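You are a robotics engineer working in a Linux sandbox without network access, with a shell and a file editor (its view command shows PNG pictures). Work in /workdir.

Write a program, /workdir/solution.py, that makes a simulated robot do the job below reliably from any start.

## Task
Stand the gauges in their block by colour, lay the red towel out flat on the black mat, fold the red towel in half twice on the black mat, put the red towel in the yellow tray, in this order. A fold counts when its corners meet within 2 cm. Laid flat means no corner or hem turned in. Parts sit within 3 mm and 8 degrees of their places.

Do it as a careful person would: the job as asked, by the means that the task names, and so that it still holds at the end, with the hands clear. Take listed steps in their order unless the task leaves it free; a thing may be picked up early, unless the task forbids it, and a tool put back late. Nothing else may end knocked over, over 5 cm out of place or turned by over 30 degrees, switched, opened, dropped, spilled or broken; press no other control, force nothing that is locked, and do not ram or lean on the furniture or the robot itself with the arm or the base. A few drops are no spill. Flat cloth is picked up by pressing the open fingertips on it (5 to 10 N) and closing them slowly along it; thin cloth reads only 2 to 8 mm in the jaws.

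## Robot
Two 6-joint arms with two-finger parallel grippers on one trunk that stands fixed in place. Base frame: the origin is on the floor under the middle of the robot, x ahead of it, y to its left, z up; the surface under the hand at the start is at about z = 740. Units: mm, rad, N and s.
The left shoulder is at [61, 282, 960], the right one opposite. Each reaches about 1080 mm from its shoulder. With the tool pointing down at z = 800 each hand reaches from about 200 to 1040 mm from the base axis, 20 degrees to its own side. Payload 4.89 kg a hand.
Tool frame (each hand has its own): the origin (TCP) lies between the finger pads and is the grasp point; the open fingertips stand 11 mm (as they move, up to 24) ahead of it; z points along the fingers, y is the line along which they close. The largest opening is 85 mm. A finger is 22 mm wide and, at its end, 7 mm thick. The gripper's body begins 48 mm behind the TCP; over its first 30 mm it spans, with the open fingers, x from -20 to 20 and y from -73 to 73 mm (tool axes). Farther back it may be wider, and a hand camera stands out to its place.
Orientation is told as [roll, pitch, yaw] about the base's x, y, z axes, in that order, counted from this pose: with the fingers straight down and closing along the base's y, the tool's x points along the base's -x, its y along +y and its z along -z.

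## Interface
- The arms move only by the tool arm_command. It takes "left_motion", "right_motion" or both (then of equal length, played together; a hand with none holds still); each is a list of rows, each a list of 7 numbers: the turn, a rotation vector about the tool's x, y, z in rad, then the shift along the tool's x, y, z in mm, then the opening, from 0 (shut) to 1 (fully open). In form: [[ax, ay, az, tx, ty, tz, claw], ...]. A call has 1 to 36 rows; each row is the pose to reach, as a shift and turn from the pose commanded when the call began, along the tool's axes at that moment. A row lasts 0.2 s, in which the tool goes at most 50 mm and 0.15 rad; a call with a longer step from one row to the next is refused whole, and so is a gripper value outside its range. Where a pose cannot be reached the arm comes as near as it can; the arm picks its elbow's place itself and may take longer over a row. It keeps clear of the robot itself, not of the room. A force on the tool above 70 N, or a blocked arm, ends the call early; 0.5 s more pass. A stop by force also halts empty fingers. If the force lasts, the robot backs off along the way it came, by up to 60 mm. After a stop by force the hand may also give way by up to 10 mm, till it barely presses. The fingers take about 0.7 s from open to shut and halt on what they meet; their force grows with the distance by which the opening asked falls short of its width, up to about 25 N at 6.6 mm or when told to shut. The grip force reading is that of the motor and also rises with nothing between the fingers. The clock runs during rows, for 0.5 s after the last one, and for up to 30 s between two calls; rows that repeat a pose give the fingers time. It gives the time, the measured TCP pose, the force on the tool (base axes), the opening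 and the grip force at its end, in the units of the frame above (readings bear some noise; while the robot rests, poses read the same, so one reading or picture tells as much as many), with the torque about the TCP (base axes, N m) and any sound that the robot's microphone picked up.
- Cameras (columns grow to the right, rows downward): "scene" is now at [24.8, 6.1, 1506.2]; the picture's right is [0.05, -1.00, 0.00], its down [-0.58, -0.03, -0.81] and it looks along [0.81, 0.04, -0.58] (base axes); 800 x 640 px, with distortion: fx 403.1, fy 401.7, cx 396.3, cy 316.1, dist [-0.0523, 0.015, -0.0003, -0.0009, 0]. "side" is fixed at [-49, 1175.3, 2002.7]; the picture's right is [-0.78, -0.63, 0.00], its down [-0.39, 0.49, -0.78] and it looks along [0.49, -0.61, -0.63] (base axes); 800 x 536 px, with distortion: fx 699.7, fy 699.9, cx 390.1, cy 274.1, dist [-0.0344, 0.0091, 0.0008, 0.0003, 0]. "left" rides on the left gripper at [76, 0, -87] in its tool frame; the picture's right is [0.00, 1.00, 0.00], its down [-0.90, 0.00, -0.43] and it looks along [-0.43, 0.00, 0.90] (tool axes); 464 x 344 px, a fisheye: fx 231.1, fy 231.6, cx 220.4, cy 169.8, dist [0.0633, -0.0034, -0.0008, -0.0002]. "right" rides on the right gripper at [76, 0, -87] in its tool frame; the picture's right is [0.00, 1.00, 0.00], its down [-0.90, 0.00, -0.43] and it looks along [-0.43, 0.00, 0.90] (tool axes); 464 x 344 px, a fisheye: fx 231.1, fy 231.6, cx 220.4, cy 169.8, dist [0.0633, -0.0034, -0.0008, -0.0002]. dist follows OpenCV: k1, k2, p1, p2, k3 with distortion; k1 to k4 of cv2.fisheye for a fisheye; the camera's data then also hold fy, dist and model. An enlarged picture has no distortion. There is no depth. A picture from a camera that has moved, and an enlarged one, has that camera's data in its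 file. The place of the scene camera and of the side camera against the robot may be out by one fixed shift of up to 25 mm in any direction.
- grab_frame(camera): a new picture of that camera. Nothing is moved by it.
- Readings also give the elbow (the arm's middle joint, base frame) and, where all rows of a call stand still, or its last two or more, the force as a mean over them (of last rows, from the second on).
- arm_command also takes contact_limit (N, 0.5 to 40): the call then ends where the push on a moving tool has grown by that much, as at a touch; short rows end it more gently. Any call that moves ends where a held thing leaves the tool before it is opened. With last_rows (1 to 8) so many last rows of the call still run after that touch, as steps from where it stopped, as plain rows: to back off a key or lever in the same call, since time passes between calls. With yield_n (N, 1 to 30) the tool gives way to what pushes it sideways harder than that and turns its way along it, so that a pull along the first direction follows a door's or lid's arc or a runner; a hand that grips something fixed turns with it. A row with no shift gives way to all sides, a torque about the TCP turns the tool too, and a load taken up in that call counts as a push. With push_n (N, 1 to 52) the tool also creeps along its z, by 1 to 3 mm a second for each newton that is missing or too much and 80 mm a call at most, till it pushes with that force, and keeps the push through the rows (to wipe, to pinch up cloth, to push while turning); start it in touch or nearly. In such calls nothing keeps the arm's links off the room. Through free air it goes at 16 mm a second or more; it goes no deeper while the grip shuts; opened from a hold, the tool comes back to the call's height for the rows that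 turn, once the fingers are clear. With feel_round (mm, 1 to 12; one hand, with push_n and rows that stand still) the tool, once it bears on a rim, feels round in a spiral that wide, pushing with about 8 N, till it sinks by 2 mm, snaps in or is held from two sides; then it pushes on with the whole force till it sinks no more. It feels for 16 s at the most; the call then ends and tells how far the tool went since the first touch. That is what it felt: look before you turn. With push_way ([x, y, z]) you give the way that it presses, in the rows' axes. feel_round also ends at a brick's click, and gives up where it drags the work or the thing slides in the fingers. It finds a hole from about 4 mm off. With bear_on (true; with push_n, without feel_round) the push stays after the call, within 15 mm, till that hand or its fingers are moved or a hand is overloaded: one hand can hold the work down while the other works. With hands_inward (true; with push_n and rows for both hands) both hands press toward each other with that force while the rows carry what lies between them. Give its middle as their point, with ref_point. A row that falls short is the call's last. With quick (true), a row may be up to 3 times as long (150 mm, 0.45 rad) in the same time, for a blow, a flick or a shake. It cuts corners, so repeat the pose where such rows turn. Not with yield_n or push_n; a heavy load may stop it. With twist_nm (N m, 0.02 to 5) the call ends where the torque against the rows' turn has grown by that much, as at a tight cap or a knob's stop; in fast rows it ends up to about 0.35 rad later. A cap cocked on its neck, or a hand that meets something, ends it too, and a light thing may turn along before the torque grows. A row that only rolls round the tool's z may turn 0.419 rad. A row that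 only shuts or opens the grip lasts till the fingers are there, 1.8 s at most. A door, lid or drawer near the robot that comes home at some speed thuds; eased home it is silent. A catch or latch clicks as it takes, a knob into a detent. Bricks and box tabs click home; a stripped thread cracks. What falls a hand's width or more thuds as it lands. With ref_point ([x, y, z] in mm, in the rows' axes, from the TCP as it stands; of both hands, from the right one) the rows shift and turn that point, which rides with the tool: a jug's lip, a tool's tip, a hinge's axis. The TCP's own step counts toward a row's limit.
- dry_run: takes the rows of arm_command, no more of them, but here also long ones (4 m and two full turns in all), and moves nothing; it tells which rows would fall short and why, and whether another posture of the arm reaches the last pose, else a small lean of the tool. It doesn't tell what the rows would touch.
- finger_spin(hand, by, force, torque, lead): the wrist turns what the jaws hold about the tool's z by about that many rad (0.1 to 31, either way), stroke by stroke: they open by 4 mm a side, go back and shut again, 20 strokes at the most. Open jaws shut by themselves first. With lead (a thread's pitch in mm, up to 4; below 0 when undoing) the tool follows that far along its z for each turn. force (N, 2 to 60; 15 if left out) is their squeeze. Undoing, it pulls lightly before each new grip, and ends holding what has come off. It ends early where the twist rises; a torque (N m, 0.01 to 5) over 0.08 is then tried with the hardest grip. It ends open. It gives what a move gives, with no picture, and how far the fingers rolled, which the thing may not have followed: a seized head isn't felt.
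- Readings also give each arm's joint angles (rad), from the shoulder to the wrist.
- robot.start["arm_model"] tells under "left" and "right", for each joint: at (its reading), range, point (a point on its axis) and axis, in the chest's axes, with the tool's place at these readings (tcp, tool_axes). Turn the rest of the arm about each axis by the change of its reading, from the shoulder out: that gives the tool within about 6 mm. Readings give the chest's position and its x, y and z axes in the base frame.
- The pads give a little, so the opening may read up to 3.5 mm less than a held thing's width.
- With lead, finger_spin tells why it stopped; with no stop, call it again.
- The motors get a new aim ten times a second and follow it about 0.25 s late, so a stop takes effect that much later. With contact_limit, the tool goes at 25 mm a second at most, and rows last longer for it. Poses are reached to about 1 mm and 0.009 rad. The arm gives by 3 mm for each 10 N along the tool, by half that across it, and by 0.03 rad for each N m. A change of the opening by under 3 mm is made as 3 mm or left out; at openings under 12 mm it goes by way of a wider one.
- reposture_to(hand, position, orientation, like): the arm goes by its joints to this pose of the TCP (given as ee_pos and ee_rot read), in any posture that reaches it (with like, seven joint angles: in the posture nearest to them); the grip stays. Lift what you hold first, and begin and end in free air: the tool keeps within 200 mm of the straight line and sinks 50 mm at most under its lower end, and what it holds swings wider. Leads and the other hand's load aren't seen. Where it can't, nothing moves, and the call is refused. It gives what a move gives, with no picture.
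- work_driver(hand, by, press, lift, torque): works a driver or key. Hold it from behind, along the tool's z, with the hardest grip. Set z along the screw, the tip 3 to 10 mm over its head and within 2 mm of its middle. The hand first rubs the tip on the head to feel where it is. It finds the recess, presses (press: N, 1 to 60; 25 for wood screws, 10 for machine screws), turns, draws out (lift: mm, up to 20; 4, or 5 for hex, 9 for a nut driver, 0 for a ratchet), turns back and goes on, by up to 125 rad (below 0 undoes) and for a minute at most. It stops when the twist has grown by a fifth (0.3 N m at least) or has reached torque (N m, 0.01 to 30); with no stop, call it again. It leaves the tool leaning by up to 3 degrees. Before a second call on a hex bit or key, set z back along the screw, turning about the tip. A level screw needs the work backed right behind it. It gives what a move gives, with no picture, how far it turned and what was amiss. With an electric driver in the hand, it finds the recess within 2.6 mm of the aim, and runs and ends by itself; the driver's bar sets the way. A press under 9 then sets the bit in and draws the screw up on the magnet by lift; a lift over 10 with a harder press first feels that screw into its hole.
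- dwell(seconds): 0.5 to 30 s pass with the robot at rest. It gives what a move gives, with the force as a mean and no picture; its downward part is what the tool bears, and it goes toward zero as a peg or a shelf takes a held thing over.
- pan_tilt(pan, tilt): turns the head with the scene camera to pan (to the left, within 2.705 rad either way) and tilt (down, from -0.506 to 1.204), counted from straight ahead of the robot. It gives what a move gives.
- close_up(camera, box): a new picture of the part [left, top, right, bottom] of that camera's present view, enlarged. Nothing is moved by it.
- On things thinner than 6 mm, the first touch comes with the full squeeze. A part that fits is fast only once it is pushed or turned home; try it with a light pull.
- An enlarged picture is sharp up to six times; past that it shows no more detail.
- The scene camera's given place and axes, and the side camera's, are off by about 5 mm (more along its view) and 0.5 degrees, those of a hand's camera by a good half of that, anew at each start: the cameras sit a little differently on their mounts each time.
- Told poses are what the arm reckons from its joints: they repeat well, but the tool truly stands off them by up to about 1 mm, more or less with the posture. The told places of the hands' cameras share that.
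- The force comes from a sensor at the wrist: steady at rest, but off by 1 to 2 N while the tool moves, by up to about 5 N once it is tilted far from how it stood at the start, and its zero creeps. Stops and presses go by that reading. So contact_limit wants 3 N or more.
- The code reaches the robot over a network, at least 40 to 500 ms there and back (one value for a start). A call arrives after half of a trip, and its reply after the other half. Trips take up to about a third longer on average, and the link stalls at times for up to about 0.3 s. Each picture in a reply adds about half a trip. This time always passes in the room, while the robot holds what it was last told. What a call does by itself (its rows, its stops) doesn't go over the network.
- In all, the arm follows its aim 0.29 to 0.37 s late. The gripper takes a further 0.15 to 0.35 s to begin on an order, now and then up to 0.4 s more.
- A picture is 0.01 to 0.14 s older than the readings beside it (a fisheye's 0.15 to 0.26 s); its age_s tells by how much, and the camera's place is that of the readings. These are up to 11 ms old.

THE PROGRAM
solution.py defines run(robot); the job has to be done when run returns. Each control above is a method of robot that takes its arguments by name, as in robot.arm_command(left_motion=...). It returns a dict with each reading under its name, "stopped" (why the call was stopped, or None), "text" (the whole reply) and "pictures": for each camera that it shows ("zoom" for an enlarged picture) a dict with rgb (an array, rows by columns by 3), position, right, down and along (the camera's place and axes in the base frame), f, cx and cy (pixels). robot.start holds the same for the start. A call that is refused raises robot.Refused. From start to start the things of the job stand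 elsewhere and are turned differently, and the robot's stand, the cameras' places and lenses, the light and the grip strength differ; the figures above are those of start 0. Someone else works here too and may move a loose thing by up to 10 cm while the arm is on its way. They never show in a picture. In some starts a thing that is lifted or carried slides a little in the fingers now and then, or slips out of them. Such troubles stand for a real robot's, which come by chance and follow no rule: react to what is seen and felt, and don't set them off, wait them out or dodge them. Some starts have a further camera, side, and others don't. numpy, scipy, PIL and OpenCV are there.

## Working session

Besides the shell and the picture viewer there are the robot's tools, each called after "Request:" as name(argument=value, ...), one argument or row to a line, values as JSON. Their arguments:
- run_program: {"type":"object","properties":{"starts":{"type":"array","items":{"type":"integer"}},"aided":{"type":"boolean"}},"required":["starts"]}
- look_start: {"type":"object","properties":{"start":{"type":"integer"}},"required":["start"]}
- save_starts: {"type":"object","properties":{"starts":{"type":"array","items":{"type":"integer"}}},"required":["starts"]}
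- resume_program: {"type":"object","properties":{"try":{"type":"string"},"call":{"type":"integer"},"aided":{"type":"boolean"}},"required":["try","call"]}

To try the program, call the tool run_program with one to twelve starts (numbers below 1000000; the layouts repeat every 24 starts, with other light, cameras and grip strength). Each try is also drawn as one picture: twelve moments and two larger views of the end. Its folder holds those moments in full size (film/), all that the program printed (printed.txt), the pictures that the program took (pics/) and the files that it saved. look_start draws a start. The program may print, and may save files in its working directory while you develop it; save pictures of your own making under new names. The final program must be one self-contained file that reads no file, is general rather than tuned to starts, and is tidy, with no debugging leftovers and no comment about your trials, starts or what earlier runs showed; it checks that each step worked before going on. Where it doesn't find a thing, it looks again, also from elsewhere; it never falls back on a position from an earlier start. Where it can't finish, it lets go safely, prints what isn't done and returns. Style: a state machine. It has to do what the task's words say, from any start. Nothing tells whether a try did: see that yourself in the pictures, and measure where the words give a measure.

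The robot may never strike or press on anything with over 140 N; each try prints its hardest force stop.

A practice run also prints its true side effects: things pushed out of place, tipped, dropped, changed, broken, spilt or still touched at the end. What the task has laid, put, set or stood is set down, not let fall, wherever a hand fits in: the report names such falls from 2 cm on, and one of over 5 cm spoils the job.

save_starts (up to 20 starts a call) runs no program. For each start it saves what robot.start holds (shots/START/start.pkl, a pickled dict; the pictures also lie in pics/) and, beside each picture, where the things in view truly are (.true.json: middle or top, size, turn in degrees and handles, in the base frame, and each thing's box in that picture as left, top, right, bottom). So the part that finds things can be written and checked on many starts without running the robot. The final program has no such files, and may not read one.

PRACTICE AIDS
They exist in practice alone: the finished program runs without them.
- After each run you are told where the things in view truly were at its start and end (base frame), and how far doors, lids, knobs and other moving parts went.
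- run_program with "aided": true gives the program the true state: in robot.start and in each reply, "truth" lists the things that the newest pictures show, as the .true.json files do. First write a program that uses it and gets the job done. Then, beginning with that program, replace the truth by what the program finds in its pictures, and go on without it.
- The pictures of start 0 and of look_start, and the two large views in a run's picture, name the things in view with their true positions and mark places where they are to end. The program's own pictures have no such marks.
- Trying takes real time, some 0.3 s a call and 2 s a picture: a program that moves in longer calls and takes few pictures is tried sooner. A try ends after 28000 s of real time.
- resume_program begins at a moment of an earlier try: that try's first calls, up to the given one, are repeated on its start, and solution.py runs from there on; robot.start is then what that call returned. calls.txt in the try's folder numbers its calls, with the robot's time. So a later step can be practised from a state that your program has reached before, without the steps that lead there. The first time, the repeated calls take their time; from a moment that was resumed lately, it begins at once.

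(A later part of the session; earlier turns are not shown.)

```bash
cd /workdir; ls; wc -l src/*; cat src/10_base.py
```

```text
dev
pics
runs
shots
solution.py
src
start0
  390 src/10_base.py
  277 src/20_gauge_vision.py
  394 src/30_gauge_work.py
   40 src/dev_hook.py
   43 src/x1.py
   30 src/x2.py
   14 src/x3.py
 1188 total
import numpy as np
import cv2
from scipy import ndimage, optimize
from scipy.spatial.transform import Rotation

TABLE = 740.0
HANDS = ("left", "right")
SIDE = {"left": 1.0, "right": -1.0}
UP = np.array([0.0, 0.0, 1.0])
TOOL_DOWN = np.diag([-1.0, 1.0, -1.0])
FULL_OPEN = 85.0
CAMERA = np.array([76.0, 0.0, -87.0])
CAMERA_AXES = np.array([[0.0, -0.902, -0.4317], [1.0, 0.0, 0.0], [0.0, -0.4317, 0.902]])
HOLD = (None, None, None)

# Hue, its spread, and the saturations between which a pixel begins to count.
HUES = {"red": (1, 8, 0.2, 0.55), "orange": (23, 4.5, 0.35, 0.68), "yellow": (48, 6, 0.25, 0.6),
        "green": (135, 20, 0.15, 0.45), "blue": (222, 14, 0.25, 0.52), "wood": (32.5, 5, 0.25, 0.42),
        "stand": (215, 35, 0.03, 0.08), "towel": (1, 12, 0.08, 0.42)}


class Failed(Exception):
    """A step that could not be brought to its end."""


# ---------------------------------------------------------------- geometry

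def vec(*parts):
    return np.hstack(parts).astype(float)


def unit(v):
    v = np.asarray(v, float)
    return v / (np.linalg.norm(v, axis=-1, keepdims=True) + 1e-12)


def norm(v):
    return np.linalg.norm(v, axis=-1)


def wrap(angle, period=2 * np.pi):
    return (angle + period / 2) % period - period / 2


def heading(v):
    return float(np.arctan2(v[1], v[0]))


def way(angle):
    return np.array([np.cos(angle), np.sin(angle), 0.0])


def turn(axis, angle):
    return Rotation.from_rotvec(np.asarray(axis, float) * angle).as_matrix()


def turn_between(a, b):
    return Rotation.from_matrix(a.T @ b).as_rotvec()


def tool(yaw=0.0, lean=0.0):
    """Tool axes: turned by yaw, the fingers leaning by lean towards the heading yaw."""
    return turn(UP, yaw) @ turn([0, 1, 0], -lean) @ TOOL_DOWN


def split(axes):
    """Tool axes as a yaw and a swing (a rotation vector) away from straight down."""
    pivot = np.cross(-UP, axes[:, 2])
    swing = unit(pivot) * np.arctan2(norm(pivot), -axes[2, 2])
    return heading(-(turn(swing, -1) @ axes)[:, 0]), swing


def tip_ahead(width):
    """How far the fingertips stand ahead of the TCP at this opening."""
    sine = -0.096 + width / 114.3
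    return 11.0 + 57.15 * (np.sqrt(1 - sine ** 2) - 0.766)


def arm_posture(hand, place, axes):
    """The arm's heading, the reach that it has to spare (mm), and the places of its wrist joints."""
    base = vec(60, 420 * SIDE[hand], 960)
    wrist = place - 242 * axes[:, 2]
    out = (wrist - base)[:2]
    bearing = heading(out) + np.arcsin(np.clip(134 * SIDE[hand] / norm(out), -1, 1))
    across = way(bearing + np.pi / 2)
    link = unit(np.cross(axes[:, 2], across))
    joint = wrist - 100 * link
    stretch = np.hypot((joint - base) @ way(bearing), joint[2] - base[2])
    roll = np.arctan2(link @ axes[:, 1], -link @ axes[:, 0])
    spare = min(816 - stretch, stretch - 200, (3.03 - abs(roll)) * 300, (0.92 - abs(axes[:, 2] @ across)) * 500)
    return bearing, spare, np.array([wrist, joint, joint + across * SIDE[hand] * 127])


def spare_reach(hand, place, axes):
    return arm_posture(hand, place, axes)[1]


def hand_points(width):
    """Points on the skin of the gripper and its camera, in the tool frame."""
    tip, inner, points = tip_ahead(width), width / 2, []
    for back in (0, 5, 10, 15, 20, 26, 32, 38, 46, 54, 62):
        outer = np.interp(back, (0, 18, 38, 66), (inner + 7.5, inner + 9, inner + 16, 70))
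        half = np.interp(back, (20, 38, 54), (11, 14, 20))
        for y in np.linspace(inner, outer, 2 + int((outer - inner) / 14)):
            points += [(x, y * s, tip - back) for x in np.linspace(-half, half, 5) for s in (1, -1)]
    points += [(x, y, z) for x in (-20, 0, 20) for y in np.linspace(-73, 73, 13) for z in (-48, -63, -78)]
    points += [way(a) * 43 + UP * z for a in np.arange(16) * np.pi / 8 for z in range(-80, -200, -20)]
    points += [CAMERA + (x, y, z) for x in (-36, -18, 0, 20) for y in (-20, 0, 20) for z in (-24, -8, 10)]
    return np.array(points, float)


# ---------------------------------------------------------------- cameras

class Picture:
    """A picture with its camera model."""

    def __init__(self, data):
        self.rgb = np.ascontiguousarray(data["rgb"])
        self.place = np.array(data["position"], float)
        axes = np.array([data["right"], data["down"], data["along"]], float).T
        u, _, vt = np.linalg.svd(axes)
        self.axes = u @ vt
        self.focal = np.array([data["f"], data.get("fy", data["f"])], float)
        self.centre = np.array([data["cx"], data["cy"]], float)
        self.model = data.get("model") if data.get("dist") is not None else None
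        self.dist = np.array(data["dist"], float) if self.model else None
        self.size = np.array(self.rgb.shape[1::-1])
        self.told = (self.place, self.axes)
        self.white = np.full(3, 140.0)
        self.maps = {}

    def mount(self, offset):
        """Correct the told pose by a shift and a turn in the camera's own axes."""
        place, axes = self.told
        self.place = place + axes @ offset[:3]
        self.axes = axes @ Rotation.from_rotvec(offset[3:]).as_matrix()
        return self

    def pixel(self, points):
        x, y, z = np.moveaxis((np.asarray(points, float) - self.place) @ self.axes, -1, 0)
        if self.model == "fisheye":
            r = np.hypot(x, y) + 1e-9
            t = np.arctan2(r, z)
            scale = t * np.polyval(vec(self.dist[::-1], 1), t * t) / r
            u, v = x * scale, y * scale
        else:
            z = np.maximum(z, 1e-3)
            u, v = x / z, y / z
            if self.model:
                k1, k2, p1, p2, k3 = self.dist
                r2 = u * u + v * v
                s = 1 + r2 * (k1 + r2 * (k2 + r2 * k3))
                u, v = (u * s + 2 * p1 * u * v + p2 * (r2 + 2 * u * u),
                        v * s + p1 * (r2 + 2 * v * v) + 2 * p2 * u * v)
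        return np.stack([u, v], -1) * self.focal + self.centre

    def ray(self, pixels):
        pixels = np.asarray(pixels, float)
        flat = (pixels.reshape(-1, 2) - self.centre) / self.focal
        if self.model == "fisheye":
            bent = norm(flat) + 1e-9
            t = bent.copy()
            for _ in range(12):
                t = bent / np.polyval(vec(self.dist[::-1], 1), t * t)
            rays = np.c_[flat * (np.sin(t) / bent)[:, None], np.cos(t)]
        else:
            if self.model:
                flat = cv2.undistortPoints(flat[:, None], np.eye(3), self.dist)[:, 0]
            rays = unit(np.c_[flat, np.ones(len(flat))])
        return (rays @ self.axes.T).reshape(pixels.shape[:-1] + (3,))

    def on_level(self, pixels, z):
        rays = self.ray(pixels)
        return self.place + rays * ((z - self.place[2]) / np.minimum(rays[..., 2:], -1e-3))

    def shows(self, points, margin=0):
        at = self.pixel(points)
        return np.all((at >= margin) & (at <= self.size - 1 - margin), axis=-1)

    def read(self, image, points, outside=0.0):
        """The values of an image of this picture's size at points of the room."""
        at = self.pixel(points).astype(np.float32)
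        flat = at.reshape(-1, 2)
        padded = np.pad(flat, ((0, -len(flat) % 256), (0, 0))).reshape(-1, 256, 2)
        values = cv2.remap(image, padded, None, cv2.INTER_LINEAR,
                           borderMode=cv2.BORDER_CONSTANT, borderValue=[outside] * 4)
        return values.reshape((-1,) + image.shape[2:])[:len(flat)].reshape(at.shape[:-1] + image.shape[2:])

    def likeness(self, name):
        """For each pixel, from 0 to 1, how well it fits a named colour."""
        if "hsv" not in self.maps:
            balanced = cv2.GaussianBlur((self.rgb / self.white).astype(np.float32), (0, 0), 0.8)
            self.maps["hsv"] = cv2.split(cv2.cvtColor(balanced, cv2.COLOR_RGB2HSV))
        if name not in self.maps:
            hue, saturation, value = self.maps["hsv"]
            if name == "black":
                fit = ramp(np.log(value + 0.02), np.log(0.8), np.log(0.28)) * ramp(saturation, 0.5, 0.3)
            elif name == "mat":
                fit = ramp(value, 0.75, 0.6) * ramp(saturation, 0.4, 0.25)
            else:
                middle, spread, pale, full = HUES[name]
                fit = (ramp(abs(wrap(hue - middle, 360)), 1.7 * spread, spread)
                       * ramp(saturation, pale, full) * ramp(value, 0.1, 0.2))
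                if name == "stand":
                    fit = fit * ramp(value, 0.65, 0.8) * ramp(saturation, 0.35, 0.25)
            self.maps[name] = fit.astype(np.float32)
        return self.maps[name]


def ramp(x, zero, one):
    return np.clip((x - zero) / (one - zero), 0, 1)


def level_grid(low, high, step, z):
    """Points on a level; rows run along x and columns along y."""
    x, y = np.meshgrid(np.arange(low[0], high[0], step), np.arange(low[1], high[1], step), indexing="ij")
    return np.stack([x, y, np.full_like(x, z, dtype=float)], -1)


def find_edges(view, image, points, normals, reach):
    """How far along each normal the image falls off most steeply, and by how much."""
    steps = np.linspace(-reach, reach, 33)
    profiles = view.read(image, points[:, None] + normals[:, None] * steps[:, None], np.nan)
    fall = np.nan_to_num(-ndimage.gaussian_filter1d(profiles, 1.3, axis=1, order=1, mode="nearest"))
    best = np.clip((fall * (1 - 0.6 * (steps / reach) ** 2)).argmax(1), 1, 31)
    before, peak, after = (fall[np.arange(len(best)), best + k] for k in (-1, 0, 1))
    between = np.clip(0.5 * (after - before) / np.maximum(2 * peak - before - after, 1e-6), -1, 1)
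    strength = np.clip(peak * max(3.3, 16.0 / reach), 0, 1)
    return steps[best] + between * reach / 16, strength


def solve_robustly(slopes, misses, weights, scale, damping):
    """Least squares in which misses far beyond scale count for little."""
    change, trust = np.zeros(slopes.shape[1]), weights
    for _ in range(5):
        change = np.linalg.solve(slopes.T @ (slopes * trust[:, None]) + np.diag(damping),
                                 slopes.T @ (trust * misses))
        trust = weights / (1 + ((misses - slopes @ change) / scale) ** 2) ** 2
    return change, trust


# ---------------------------------------------------------------- the robot

class Rig:
    """The robot, moved by poses in the base frame."""

    def __init__(self, robot):
        self.robot = robot
        self.now = dict(robot.start)
        self.views = {name: Picture(data) for name, data in robot.start["pictures"].items()}
        self.seat = {name: np.zeros(6) for name in self.views}
        self.white = {name: np.full(3, 140.0) for name in self.views}
        self.aim = {h: self.measured(h) for h in HANDS}
        self.opening = {h: min(FULL_OPEN, self.width(h)) for h in HANDS}

    def call(self, control, **arguments):
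        reply = getattr(self.robot, control)(**arguments)
        self.now.update({k: v for k, v in reply.items() if k != "pictures"})
        return reply

    def measured(self, hand):
        axes = Rotation.from_euler("xyz", self.now[hand + "_ee_rot"]).as_matrix() @ TOOL_DOWN
        return np.array(self.now[hand + "_ee_pos"], float), axes

    def width(self, hand):
        return float(self.now[hand + "_grip_width"])

    def force(self, hand):
        return np.array(self.now[hand + "_wrist_force"], float)

    def joints(self, hand):
        return np.array(self.now[hand + "_joint angles"], float)

    def rows(self, paths, step, settle=0):
        """Cut paths of (place, axes, opening) into poses a row apart, in step for both hands."""
        last = {h: (*self.aim[h], self.opening[h]) for h in paths}
        poses = {h: [] for h in paths}
        for i in range(max(len(path) for path in paths.values())):
            goal, turns, count = {}, {}, 1
            for h, path in paths.items():
                given = path[min(i, len(path) - 1)]
                goal[h] = tuple(old if new is None else new for old, new in zip(last[h], given))
                turns[h] = []
                for place, axes, _ in (last[h], goal[h]):
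                    yaw, swing = split(axes)
                    bearing = arm_posture(h, place, axes)[0]
                    turns[h].append(vec(bearing + wrap(yaw - bearing), swing))
                change = turns[h][1] - turns[h][0]
                count = max(count, norm(goal[h][0] - last[h][0]) / step,
                            (abs(change[0]) + norm(change[1:])) / 0.145)
            count = int(np.ceil(count - 1e-6))
            for h in paths:
                (p0, _, w0), (p1, _, w1), (t0, t1) = last[h], goal[h], turns[h]
                for share in np.arange(1, count + 1) / count:
                    t = t0 + (t1 - t0) * share
                    poses[h].append((p0 + (p1 - p0) * share, turn(t[1:], 1) @ tool(t[0]),
                                     w0 + (w1 - w0) * share))
            last = goal
        return {h: p + p[-1:] * settle for h, p in poses.items()}

    def play(self, poses, **options):
        """Send poses as rows; stop at the first call that ends early."""
        total = len(next(iter(poses.values())))
        for first in range(0, total, 36):
            motions = {}
            for h, track in poses.items():
                place, axes = self.aim[h]
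                motions[h + "_motion"] = [
                    vec(turn_between(axes, a), axes.T @ (p - place),
                        np.clip(w / FULL_OPEN, 0, 1)).tolist()
                    for p, a, w in track[first:first + 36]]
            reply = self.call("arm_command", **motions, **options)
            for h, track in poses.items():
                place, axes, self.opening[h] = track[first:first + 36][-1]
                got, got_axes = self.measured(h)
                strayed = norm(got - place) > 2.5 or norm(turn_between(axes, got_axes)) > 0.02
                self.aim[h] = (got, got_axes) if strayed or reply["stopped"] else (place, axes)
            if reply["stopped"]:
                break
        return reply

    def move(self, paths, step=48.0, settle=0, **options):
        return self.play(self.rows(paths, step, settle), **options)

    def go(self, hand, place=None, axes=None, opening=None, **options):
        return self.move({hand: [(place, axes, opening)]}, **options)

    def trim(self, hand, place, axes):
        """Come to a pose as exactly as the readings tell."""
        self.go(hand, place, axes, step=15, settle=2)
        if norm(self.measured(hand)[0] - place) > 0.4:
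            self.aim[hand] = self.measured(hand)
            self.go(hand, place, axes, step=15, settle=2)

    def travel(self, hand, place, axes, opening=None, height=890.0, settle=1):
        """Go to a pose by way of a safe height."""
        here = self.aim[hand][0]
        path = []
        if here[2] < height - 1:
            path += [(vec(here[:2], height), None, None)] * 2
        path.append((vec(place[:2], max(place[2], height)), axes, opening))
        if place[2] < height - 1:
            path += [HOLD, HOLD, (place, axes, opening)]
        return self.move({hand: path}, settle=settle)

    def squeeze(self, hand, opening, rows=5):
        return self.move({hand: [(None, None, opening)]}, settle=rows)

    def develop(self, camera, data):
        view = Picture(data).mount(self.seat[camera])
        view.white = self.white[camera]
        return view

    def look(self, camera):
        self.views[camera] = self.develop(camera, self.call("grab_frame", camera=camera)["pictures"][camera])
        return self.views[camera]

    def zoom(self, camera, points, margin=4):
        """An enlarged picture of these points of the room."""
        lens = self.views[camera]
        if camera in HANDS:
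            place, axes = self.measured(camera)
            lens.told = (place + axes @ CAMERA, axes @ CAMERA_AXES)
            lens.mount(self.seat[camera])
        at = lens.pixel(points)
        low = np.clip(at.min(0) - margin, 0, lens.size - 41)
        high = np.clip(at.max(0) + margin, low + 40, lens.size - 1)
        box = [int(b) for b in vec(low, high)]
        return self.develop(camera, self.call("close_up", camera=camera, box=box)["pictures"]["zoom"])

    def balance(self, camera, view, low, high):
        """Take the bare table top in this picture as grey."""
        grid = level_grid(low, high, 6, TABLE).reshape(-1, 3)
        colours = view.read(view.rgb, grid[view.shows(grid)]).astype(float)
        colours = colours[colours.min(1) > 0.72 * colours.max(1)]
        if len(colours) > 50:
            bright = colours.sum(1)
            self.white[camera] = np.median(colours[bright > 0.75 * np.percentile(bright, 85)], axis=0)
        view.white, view.maps = self.white[camera], {}


def viewpoint(target, distance, yaw=0.0, slant=0.0):
    """The tool pose from which its camera sees the target, clear of the fingers, at this slant."""
    axes = tool(yaw, slant - 0.2)
    sight = turn(UP, yaw) @ vec(np.sin(slant), 0, -np.cos(slant))
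    return target - sight * distance - axes @ CAMERA, axes


def box_around(centre, half):
    return np.array([centre + np.array([x, y, z]) * half for x in (-1, 1) for y in (-1, 1) for z in (-1, 1)])
```

```bash
cd /workdir; cat src/20_gauge_vision.py
```

```text
# ---------------------------------------------------------------- seeing the gauge set

PIN_RADIUS = {"red": 2.5, "orange": 3.0, "yellow": 4.0, "green": 5.0, "blue": 6.0, "black": 7.0}
COLOURS = tuple(PIN_RADIUS)
PIN_LENGTH = 20.0
HANDLE_HALF = 20.0
HANDLE_RADIUS = 10.5
HANDLE_FLAT = 9.7
TIP = HANDLE_HALF + PIN_LENGTH
HOLE_GRID = np.array([[x, y, 0.0] for x in (27, -27) for y in (50, 0, -50)])
RING_WIDTH = 4.5
STAND_HOLE = 8.0


class Plate:
    """The gauge block or the drip stand: a box with six holes in its top."""

    def __init__(self, name, half, height, radii):
        self.name, self.half, self.radii = name, np.array(half, float), np.array(radii, float)
        self.top, self.yaw = vec(0, 0, TABLE + height), 0.0

    def holes(self):
        return self.top + HOLE_GRID @ turn(UP, self.yaw).T

    def distance(self, points):
        """Distance of points from the box, below zero inside it."""
        local = (points - self.top) @ turn(UP, self.yaw)
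        over = np.concatenate([abs(local[..., :2]) - self.half, local[..., 2:]], -1)
        return norm(np.maximum(over, 0)) + np.minimum(over.max(-1), 0)

    def search(self, views, low, high, yaws):
        """Slide the outline over the pictures; returns how well the best place fits."""
        step, span = 1.5, 69
        grid = level_grid(np.array(low) - span * step, np.array(high) + span * step, step, self.top[2])
        seen = sum(v.shows(grid) for v in views)
        fit = sum(v.read(v.likeness(self.name), grid) for v in views) / np.maximum(seen, 1)
        fit = np.where(seen > 0, fit - 0.5, 0).astype(np.float32)
        patch = level_grid([-span * step] * 2, [(span + 0.5) * step] * 2, step, 0)
        best = -np.inf
        for yaw in yaws:
            local = patch @ turn(UP, yaw)
            edge = (abs(local[..., :2]) - self.half).max(-1)
            hole = (norm(local[..., None, :] - HOLE_GRID) - self.radii).min(-1)
            shape = np.where(hole < 0, -3.0, np.where(edge < 0, 1.0, -1.0 * (edge < 8))).astype(np.float32)
            scores = cv2.matchTemplate(fit, shape, cv2.TM_CCORR) / (0.5 * abs(shape).sum())
            i, j = np.unravel_index(scores.argmax(), scores.shape)
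            if scores[i, j] > best:
                best, self.top, self.yaw = scores[i, j], grid[i + span, j + span].copy(), yaw
        return best


def new_block():
    return Plate("wood", (56, 82), 28, [PIN_RADIUS[c] + RING_WIDTH for c in COLOURS])


def new_stand():
    return Plate("stand", (45, 78), 24, [STAND_HOLE] * 6)


def find_circle(view, image, centre, radius, reach=3.5):
    """The middle of a level disc that is bright in the image, or None if it is hidden."""
    spokes = np.array([way(a) for a in np.arange(40) * np.pi / 20])
    centre, wanted = centre.copy(), radius
    for span in (reach, 2.0, 1.2):
        offsets, strength = find_edges(view, image, centre + spokes * radius, spokes, span)
        slopes = np.c_[spokes[:, :2], np.ones(40)]
        change, trust = solve_robustly(slopes, offsets, strength, span / 4, [0.01, 0.01, 0.5])
        centre[:2] += change[:2]
        radius += change[2]
    whole = np.mean((trust > 0.5 * strength) & (strength > 0.12)) > 0.8
    return centre if whole and abs(radius - wanted) < 1.2 else None


def find_rings(view, block):
    """The pixels of the block's coloured rings, by their number."""
    rings = {}
    for i, (colour, hole) in enumerate(zip(COLOURS, block.holes())):
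        centre = find_circle(view, view.likeness(colour), hole, block.radii[i])
        if centre is not None:
            rings[i] = view.pixel(centre)
    return rings


def calibrate(views, block):
    """Fit the block's pose and the hand camera's true seat to the rings seen from several sides."""
    sightings = []
    for view in views:
        rough = new_block()
        rough.search([view], block.top[:2] - 15, block.top[:2] + 15, [block.yaw])
        sightings.append(find_rings(view, rough))
    if sum(len(rings) >= 4 for rings in sightings) < 3:
        raise Failed("the rings on the gauge block are not in clear view")
    height = block.top[2]

    def misses(x):
        block.top, block.yaw = x[:3].copy(), x[3]
        parts = [x[4:7] / 40, x[7:] * 12, [(x[2] - height) / 1.5]]
        for view, rings in zip(views, sightings):
            view.mount(x[4:])
            for i, pixel in rings.items():
                parts.append(np.cross(block.holes()[i] - view.place, view.ray(pixel)))
        return np.hstack(parts)

    for _ in range(2):
        fit = optimize.least_squares(misses, vec(block.top, block.yaw, np.zeros(6)), loss="soft_l1",
                                     f_scale=0.4, x_scale=[1, 1, 1, 0.01, 1, 1, 1, 0.01, 0.01, 0.01])
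        spread = np.sqrt(np.mean(misses(fit.x)[7:] ** 2))
        sightings = [find_rings(view, block) for view in views]
    if spread > 1.0:
        raise Failed("the views of the gauge block do not agree")
    return fit.x[4:], spread


def refine_stand(views, stand):
    """Fit the drip stand to its open holes; returns their numbers."""
    for reach in (4.5, 2.5):
        found = [(i, find_circle(v, v.likeness("black"), hole, STAND_HOLE, reach))
                 for v in views for i, hole in enumerate(stand.holes())]
        found = [(i, centre) for i, centre in found if centre is not None]
        if not found:
            return set()
        arms = (stand.holes() - stand.top)[[i for i, _ in found]]
        misses = np.array([centre for _, centre in found]) - stand.top - arms
        slopes = np.array([row for a in arms for row in ([1, 0, -a[1]], [0, 1, a[0]])])
        change, _ = solve_robustly(slopes, misses[:, :2].ravel(), np.ones(len(slopes)), 1.0, [0.01, 0.01, 50])
        stand.top[:2] += change[:2]
        stand.yaw += change[2]
    return {i for i, _ in found}


class Gauge:
    """A pin gauge: the middle of its eight-sided handle, and axes whose z runs from pin to handle."""

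    CORNERS = np.array([way((k + 0.5) * np.pi / 4) * HANDLE_RADIUS + UP * z
                        for z in (-HANDLE_HALF, HANDLE_HALF) for k in range(8)])

    def __init__(self, colour, centre, axis, roll=0.0):
        self.colour, self.centre, self.score = colour, np.array(centre, float), 0.0
        self.axes = turn(UP, heading(axis)) @ turn([0, 1, 0], np.arccos(axis[2])) @ turn(UP, roll)

    @property
    def axis(self):
        return self.axes[:, 2]

    @property
    def tilt(self):
        return float(np.arccos(np.clip(self.axis[2], -1, 1)))

    def distance(self, points):
        """Distance of points from the handle and the pin."""
        local = (points - self.centre) @ self.axes
        out, along = norm(local[..., :2]), local[..., 2]
        parts = [np.stack([out - radius, abs(along - middle) - half], -1) for radius, middle, half in (
            (HANDLE_RADIUS, 0, HANDLE_HALF), (PIN_RADIUS[self.colour], -TIP + PIN_LENGTH / 2, PIN_LENGTH / 2))]
        return np.min([norm(np.maximum(p, 0)) + np.minimum(p.max(-1), 0) for p in parts], axis=0)

    def outline(self, view):
        """Points on the handle's outline as the camera sees it, and their outward normals."""
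        corners = self.centre + self.CORNERS @ self.axes.T
        hull = corners[cv2.convexHull(view.pixel(corners).astype(np.float32), returnPoints=False)[:, 0]]
        ends = np.roll(hull, -1, axis=0)
        normals = unit(np.cross(hull - view.place, ends - hull))
        normals *= np.sign(np.sum(normals * (hull - self.centre), axis=1, keepdims=True))
        sight = unit(self.centre - view.place)
        counts = np.maximum(1, norm(np.cross(ends - hull, sight)) / 2.2).astype(int)
        side = np.repeat(np.arange(len(hull)), counts)
        share = np.hstack([(np.arange(n) + 0.5) / n for n in counts])[:, None]
        return hull[side] * (1 - share) + ends[side] * share, normals[side]

    def fit(self, views, reaches, damping=(0.03, 0.03, 0.03, 8, 8, 8)):
        """Draw the outline onto the edges of its colour, and score the result."""
        for reach in reaches:
            slopes, misses, weights = [], [], []
            for view in views:
                points, normals = self.outline(view)
                offsets, strength = find_edges(view, view.likeness(self.colour), points, normals, reach)
                slopes.append(np.c_[normals, np.cross(points - self.centre, normals)])
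                misses.append(offsets)
                weights.append(np.minimum(strength, 0.4))
            change, _ = solve_robustly(np.vstack(slopes), np.hstack(misses), np.hstack(weights),
                                       reach / 2.5, damping)
            self.centre = self.centre + change[:3]
            self.axes = Rotation.from_rotvec(change[3:]).as_matrix() @ self.axes
        self.score = float(np.mean([self.match(view) for view in views]))
        return self

    def match(self, view):
        """From 0 to 1: how much of the outline is an edge with the right colour inside."""
        image = view.likeness(self.colour)
        points, normals = self.outline(view)
        inner = view.read(image, points - normals * 1.3)
        outer = view.read(image, points + normals * 1.3, 1.0)
        core = view.read(image, self.centre + (points - self.centre) * np.array([0.2, 0.6])[:, None, None])
        return np.mean(ramp(inner - outer, 0.03, 0.3)) * np.mean(ramp(core, 0.2, 0.5))

    def pin_evidence(self, views, end):
        """How clearly a steel pin shows at one end (+1 or -1) of the handle."""
        radius, total = PIN_RADIUS[self.colour], 0.0
        for view in views:
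            across = unit(np.cross(self.axis, self.centre - view.place))
            along = self.centre + np.outer(np.linspace(TIP - 14, TIP - 3, 12), self.axis * end)
            grid = along[:, None] + np.outer(np.linspace(-radius - 1.5, radius + 1.5, 25), across)
            shade = np.median(view.read(np.log(view.rgb.min(2) + 8.0).astype(np.float32), grid, 4.0), axis=0)
            total += abs(np.diff(shade)).sum() - abs(shade[0] - shade[-1])
        return total

    def settle(self, views, plates):
        """Decide which end bears the pin."""
        if abs(self.axis[2]) > 0.35:
            flip = self.axis[2] < 0
            if self.centre[2] < TABLE + HANDLE_HALF + 5 and abs(self.axis[2]) > 0.9:
                flip = not flip
        else:
            room = [min(p.distance(self.centre + self.axis * end * (TIP - 2)) for p in plates) for end in (1, -1)]
            if min(room) < -1 < max(room):
                flip = room[0] > room[1]
            else:
                flip = self.pin_evidence(views, 1) > self.pin_evidence(views, -1)
        if flip:
            self.axes = self.axes * [1, -1, -1]
        return self

    def sharpen(self, views):
        """The best fit from several rolls of the handle about its axis."""
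        tries = [Gauge(self.colour, self.centre, self.axis, roll).fit(views, (3, 2, 1.5, 1.5))
                 for roll in np.arange(4) * np.pi / 16]
        return max(tries, key=lambda g: g.score)

    def rest(self, views, plates):
        """A gauge that stands or lies has a known tilt and height: fit only what is left."""
        under = [p.top[2] for p in plates if p.distance(vec(self.centre[:2], TABLE)) < 0]
        floor = under[0] if under else TABLE
        if self.tilt < 0.25:
            axis, height = UP, floor + (HANDLE_HALF if under else TIP)
            rolls = np.arange(4) * np.pi / 16
        elif abs(self.tilt - np.pi / 2) < 0.3:
            axis, height = way(heading(self.axis)), floor + HANDLE_FLAT + 0.3
            rolls = [0.0]
        else:
            return self
        if abs(self.centre[2] - height) > 8:
            return self
        tries = [Gauge(self.colour, vec(self.centre[:2], height), axis, roll)
                 .fit(views, (4, 3, 2, 1.5, 1.5), (0.03, 0.03, 1e6, 1e8, 1e8, 8)) for roll in rolls]
        return max(tries, key=lambda g: g.score)


def find_gauge(colour, views, low, high, plates):
    """Search a part of the table for one gauge; returns the best fit, or None."""
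    step = 3.0
    levels = np.stack([level_grid(low, high, step, TABLE + z) for z in (10, 22, 34, 44, 56, 68)])
    shown = np.array([view.shows(levels) for view in views])
    layers = np.array([view.read(view.likeness(colour), levels) for view in views])
    solid = np.where(shown, layers, 1).min(0) * (shown.sum(0) >= 2)
    for plate in plates:
        solid[plate.distance(levels) < 4] = 0
    lumps = ndimage.gaussian_filter(solid, (0.6, 2, 2), mode="nearest")
    if colour == "black":
        lumps -= 0.9 * ndimage.grey_opening(lumps, size=(1, 17, 17))
    axes = [UP] + [way(a) for a in np.arange(6) * np.pi / 6]
    axes += [unit(way(a) + UP) for a in np.arange(8) * np.pi / 4]
    fits, first = [], lumps.max()
    for _ in range(6):
        peak = np.unravel_index(lumps.argmax(), lumps.shape)
        if lumps[peak] < max(0.12, 0.35 * first) or any(g.score > 0.8 for g in fits):
            break
        seed = levels[peak]
        lumps[norm(levels - seed) < 25] = 0
        near = [view for view in views if view.shows(seed, 5)]
        tries = [Gauge(colour, seed, axis).fit(near, (10, 8, 6, 4, 3)) for axis in axes]
        best = max(tries, key=lambda g: g.score).sharpen(near)
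        if best.centre[2] > TABLE + 5 and min(p.distance(best.centre) for p in plates) > 5:
            fits.append(best.settle(near, plates).rest(near, plates))
    best = max(fits, key=lambda g: g.score, default=None)
    return best if best and best.score > 0.4 else None
```

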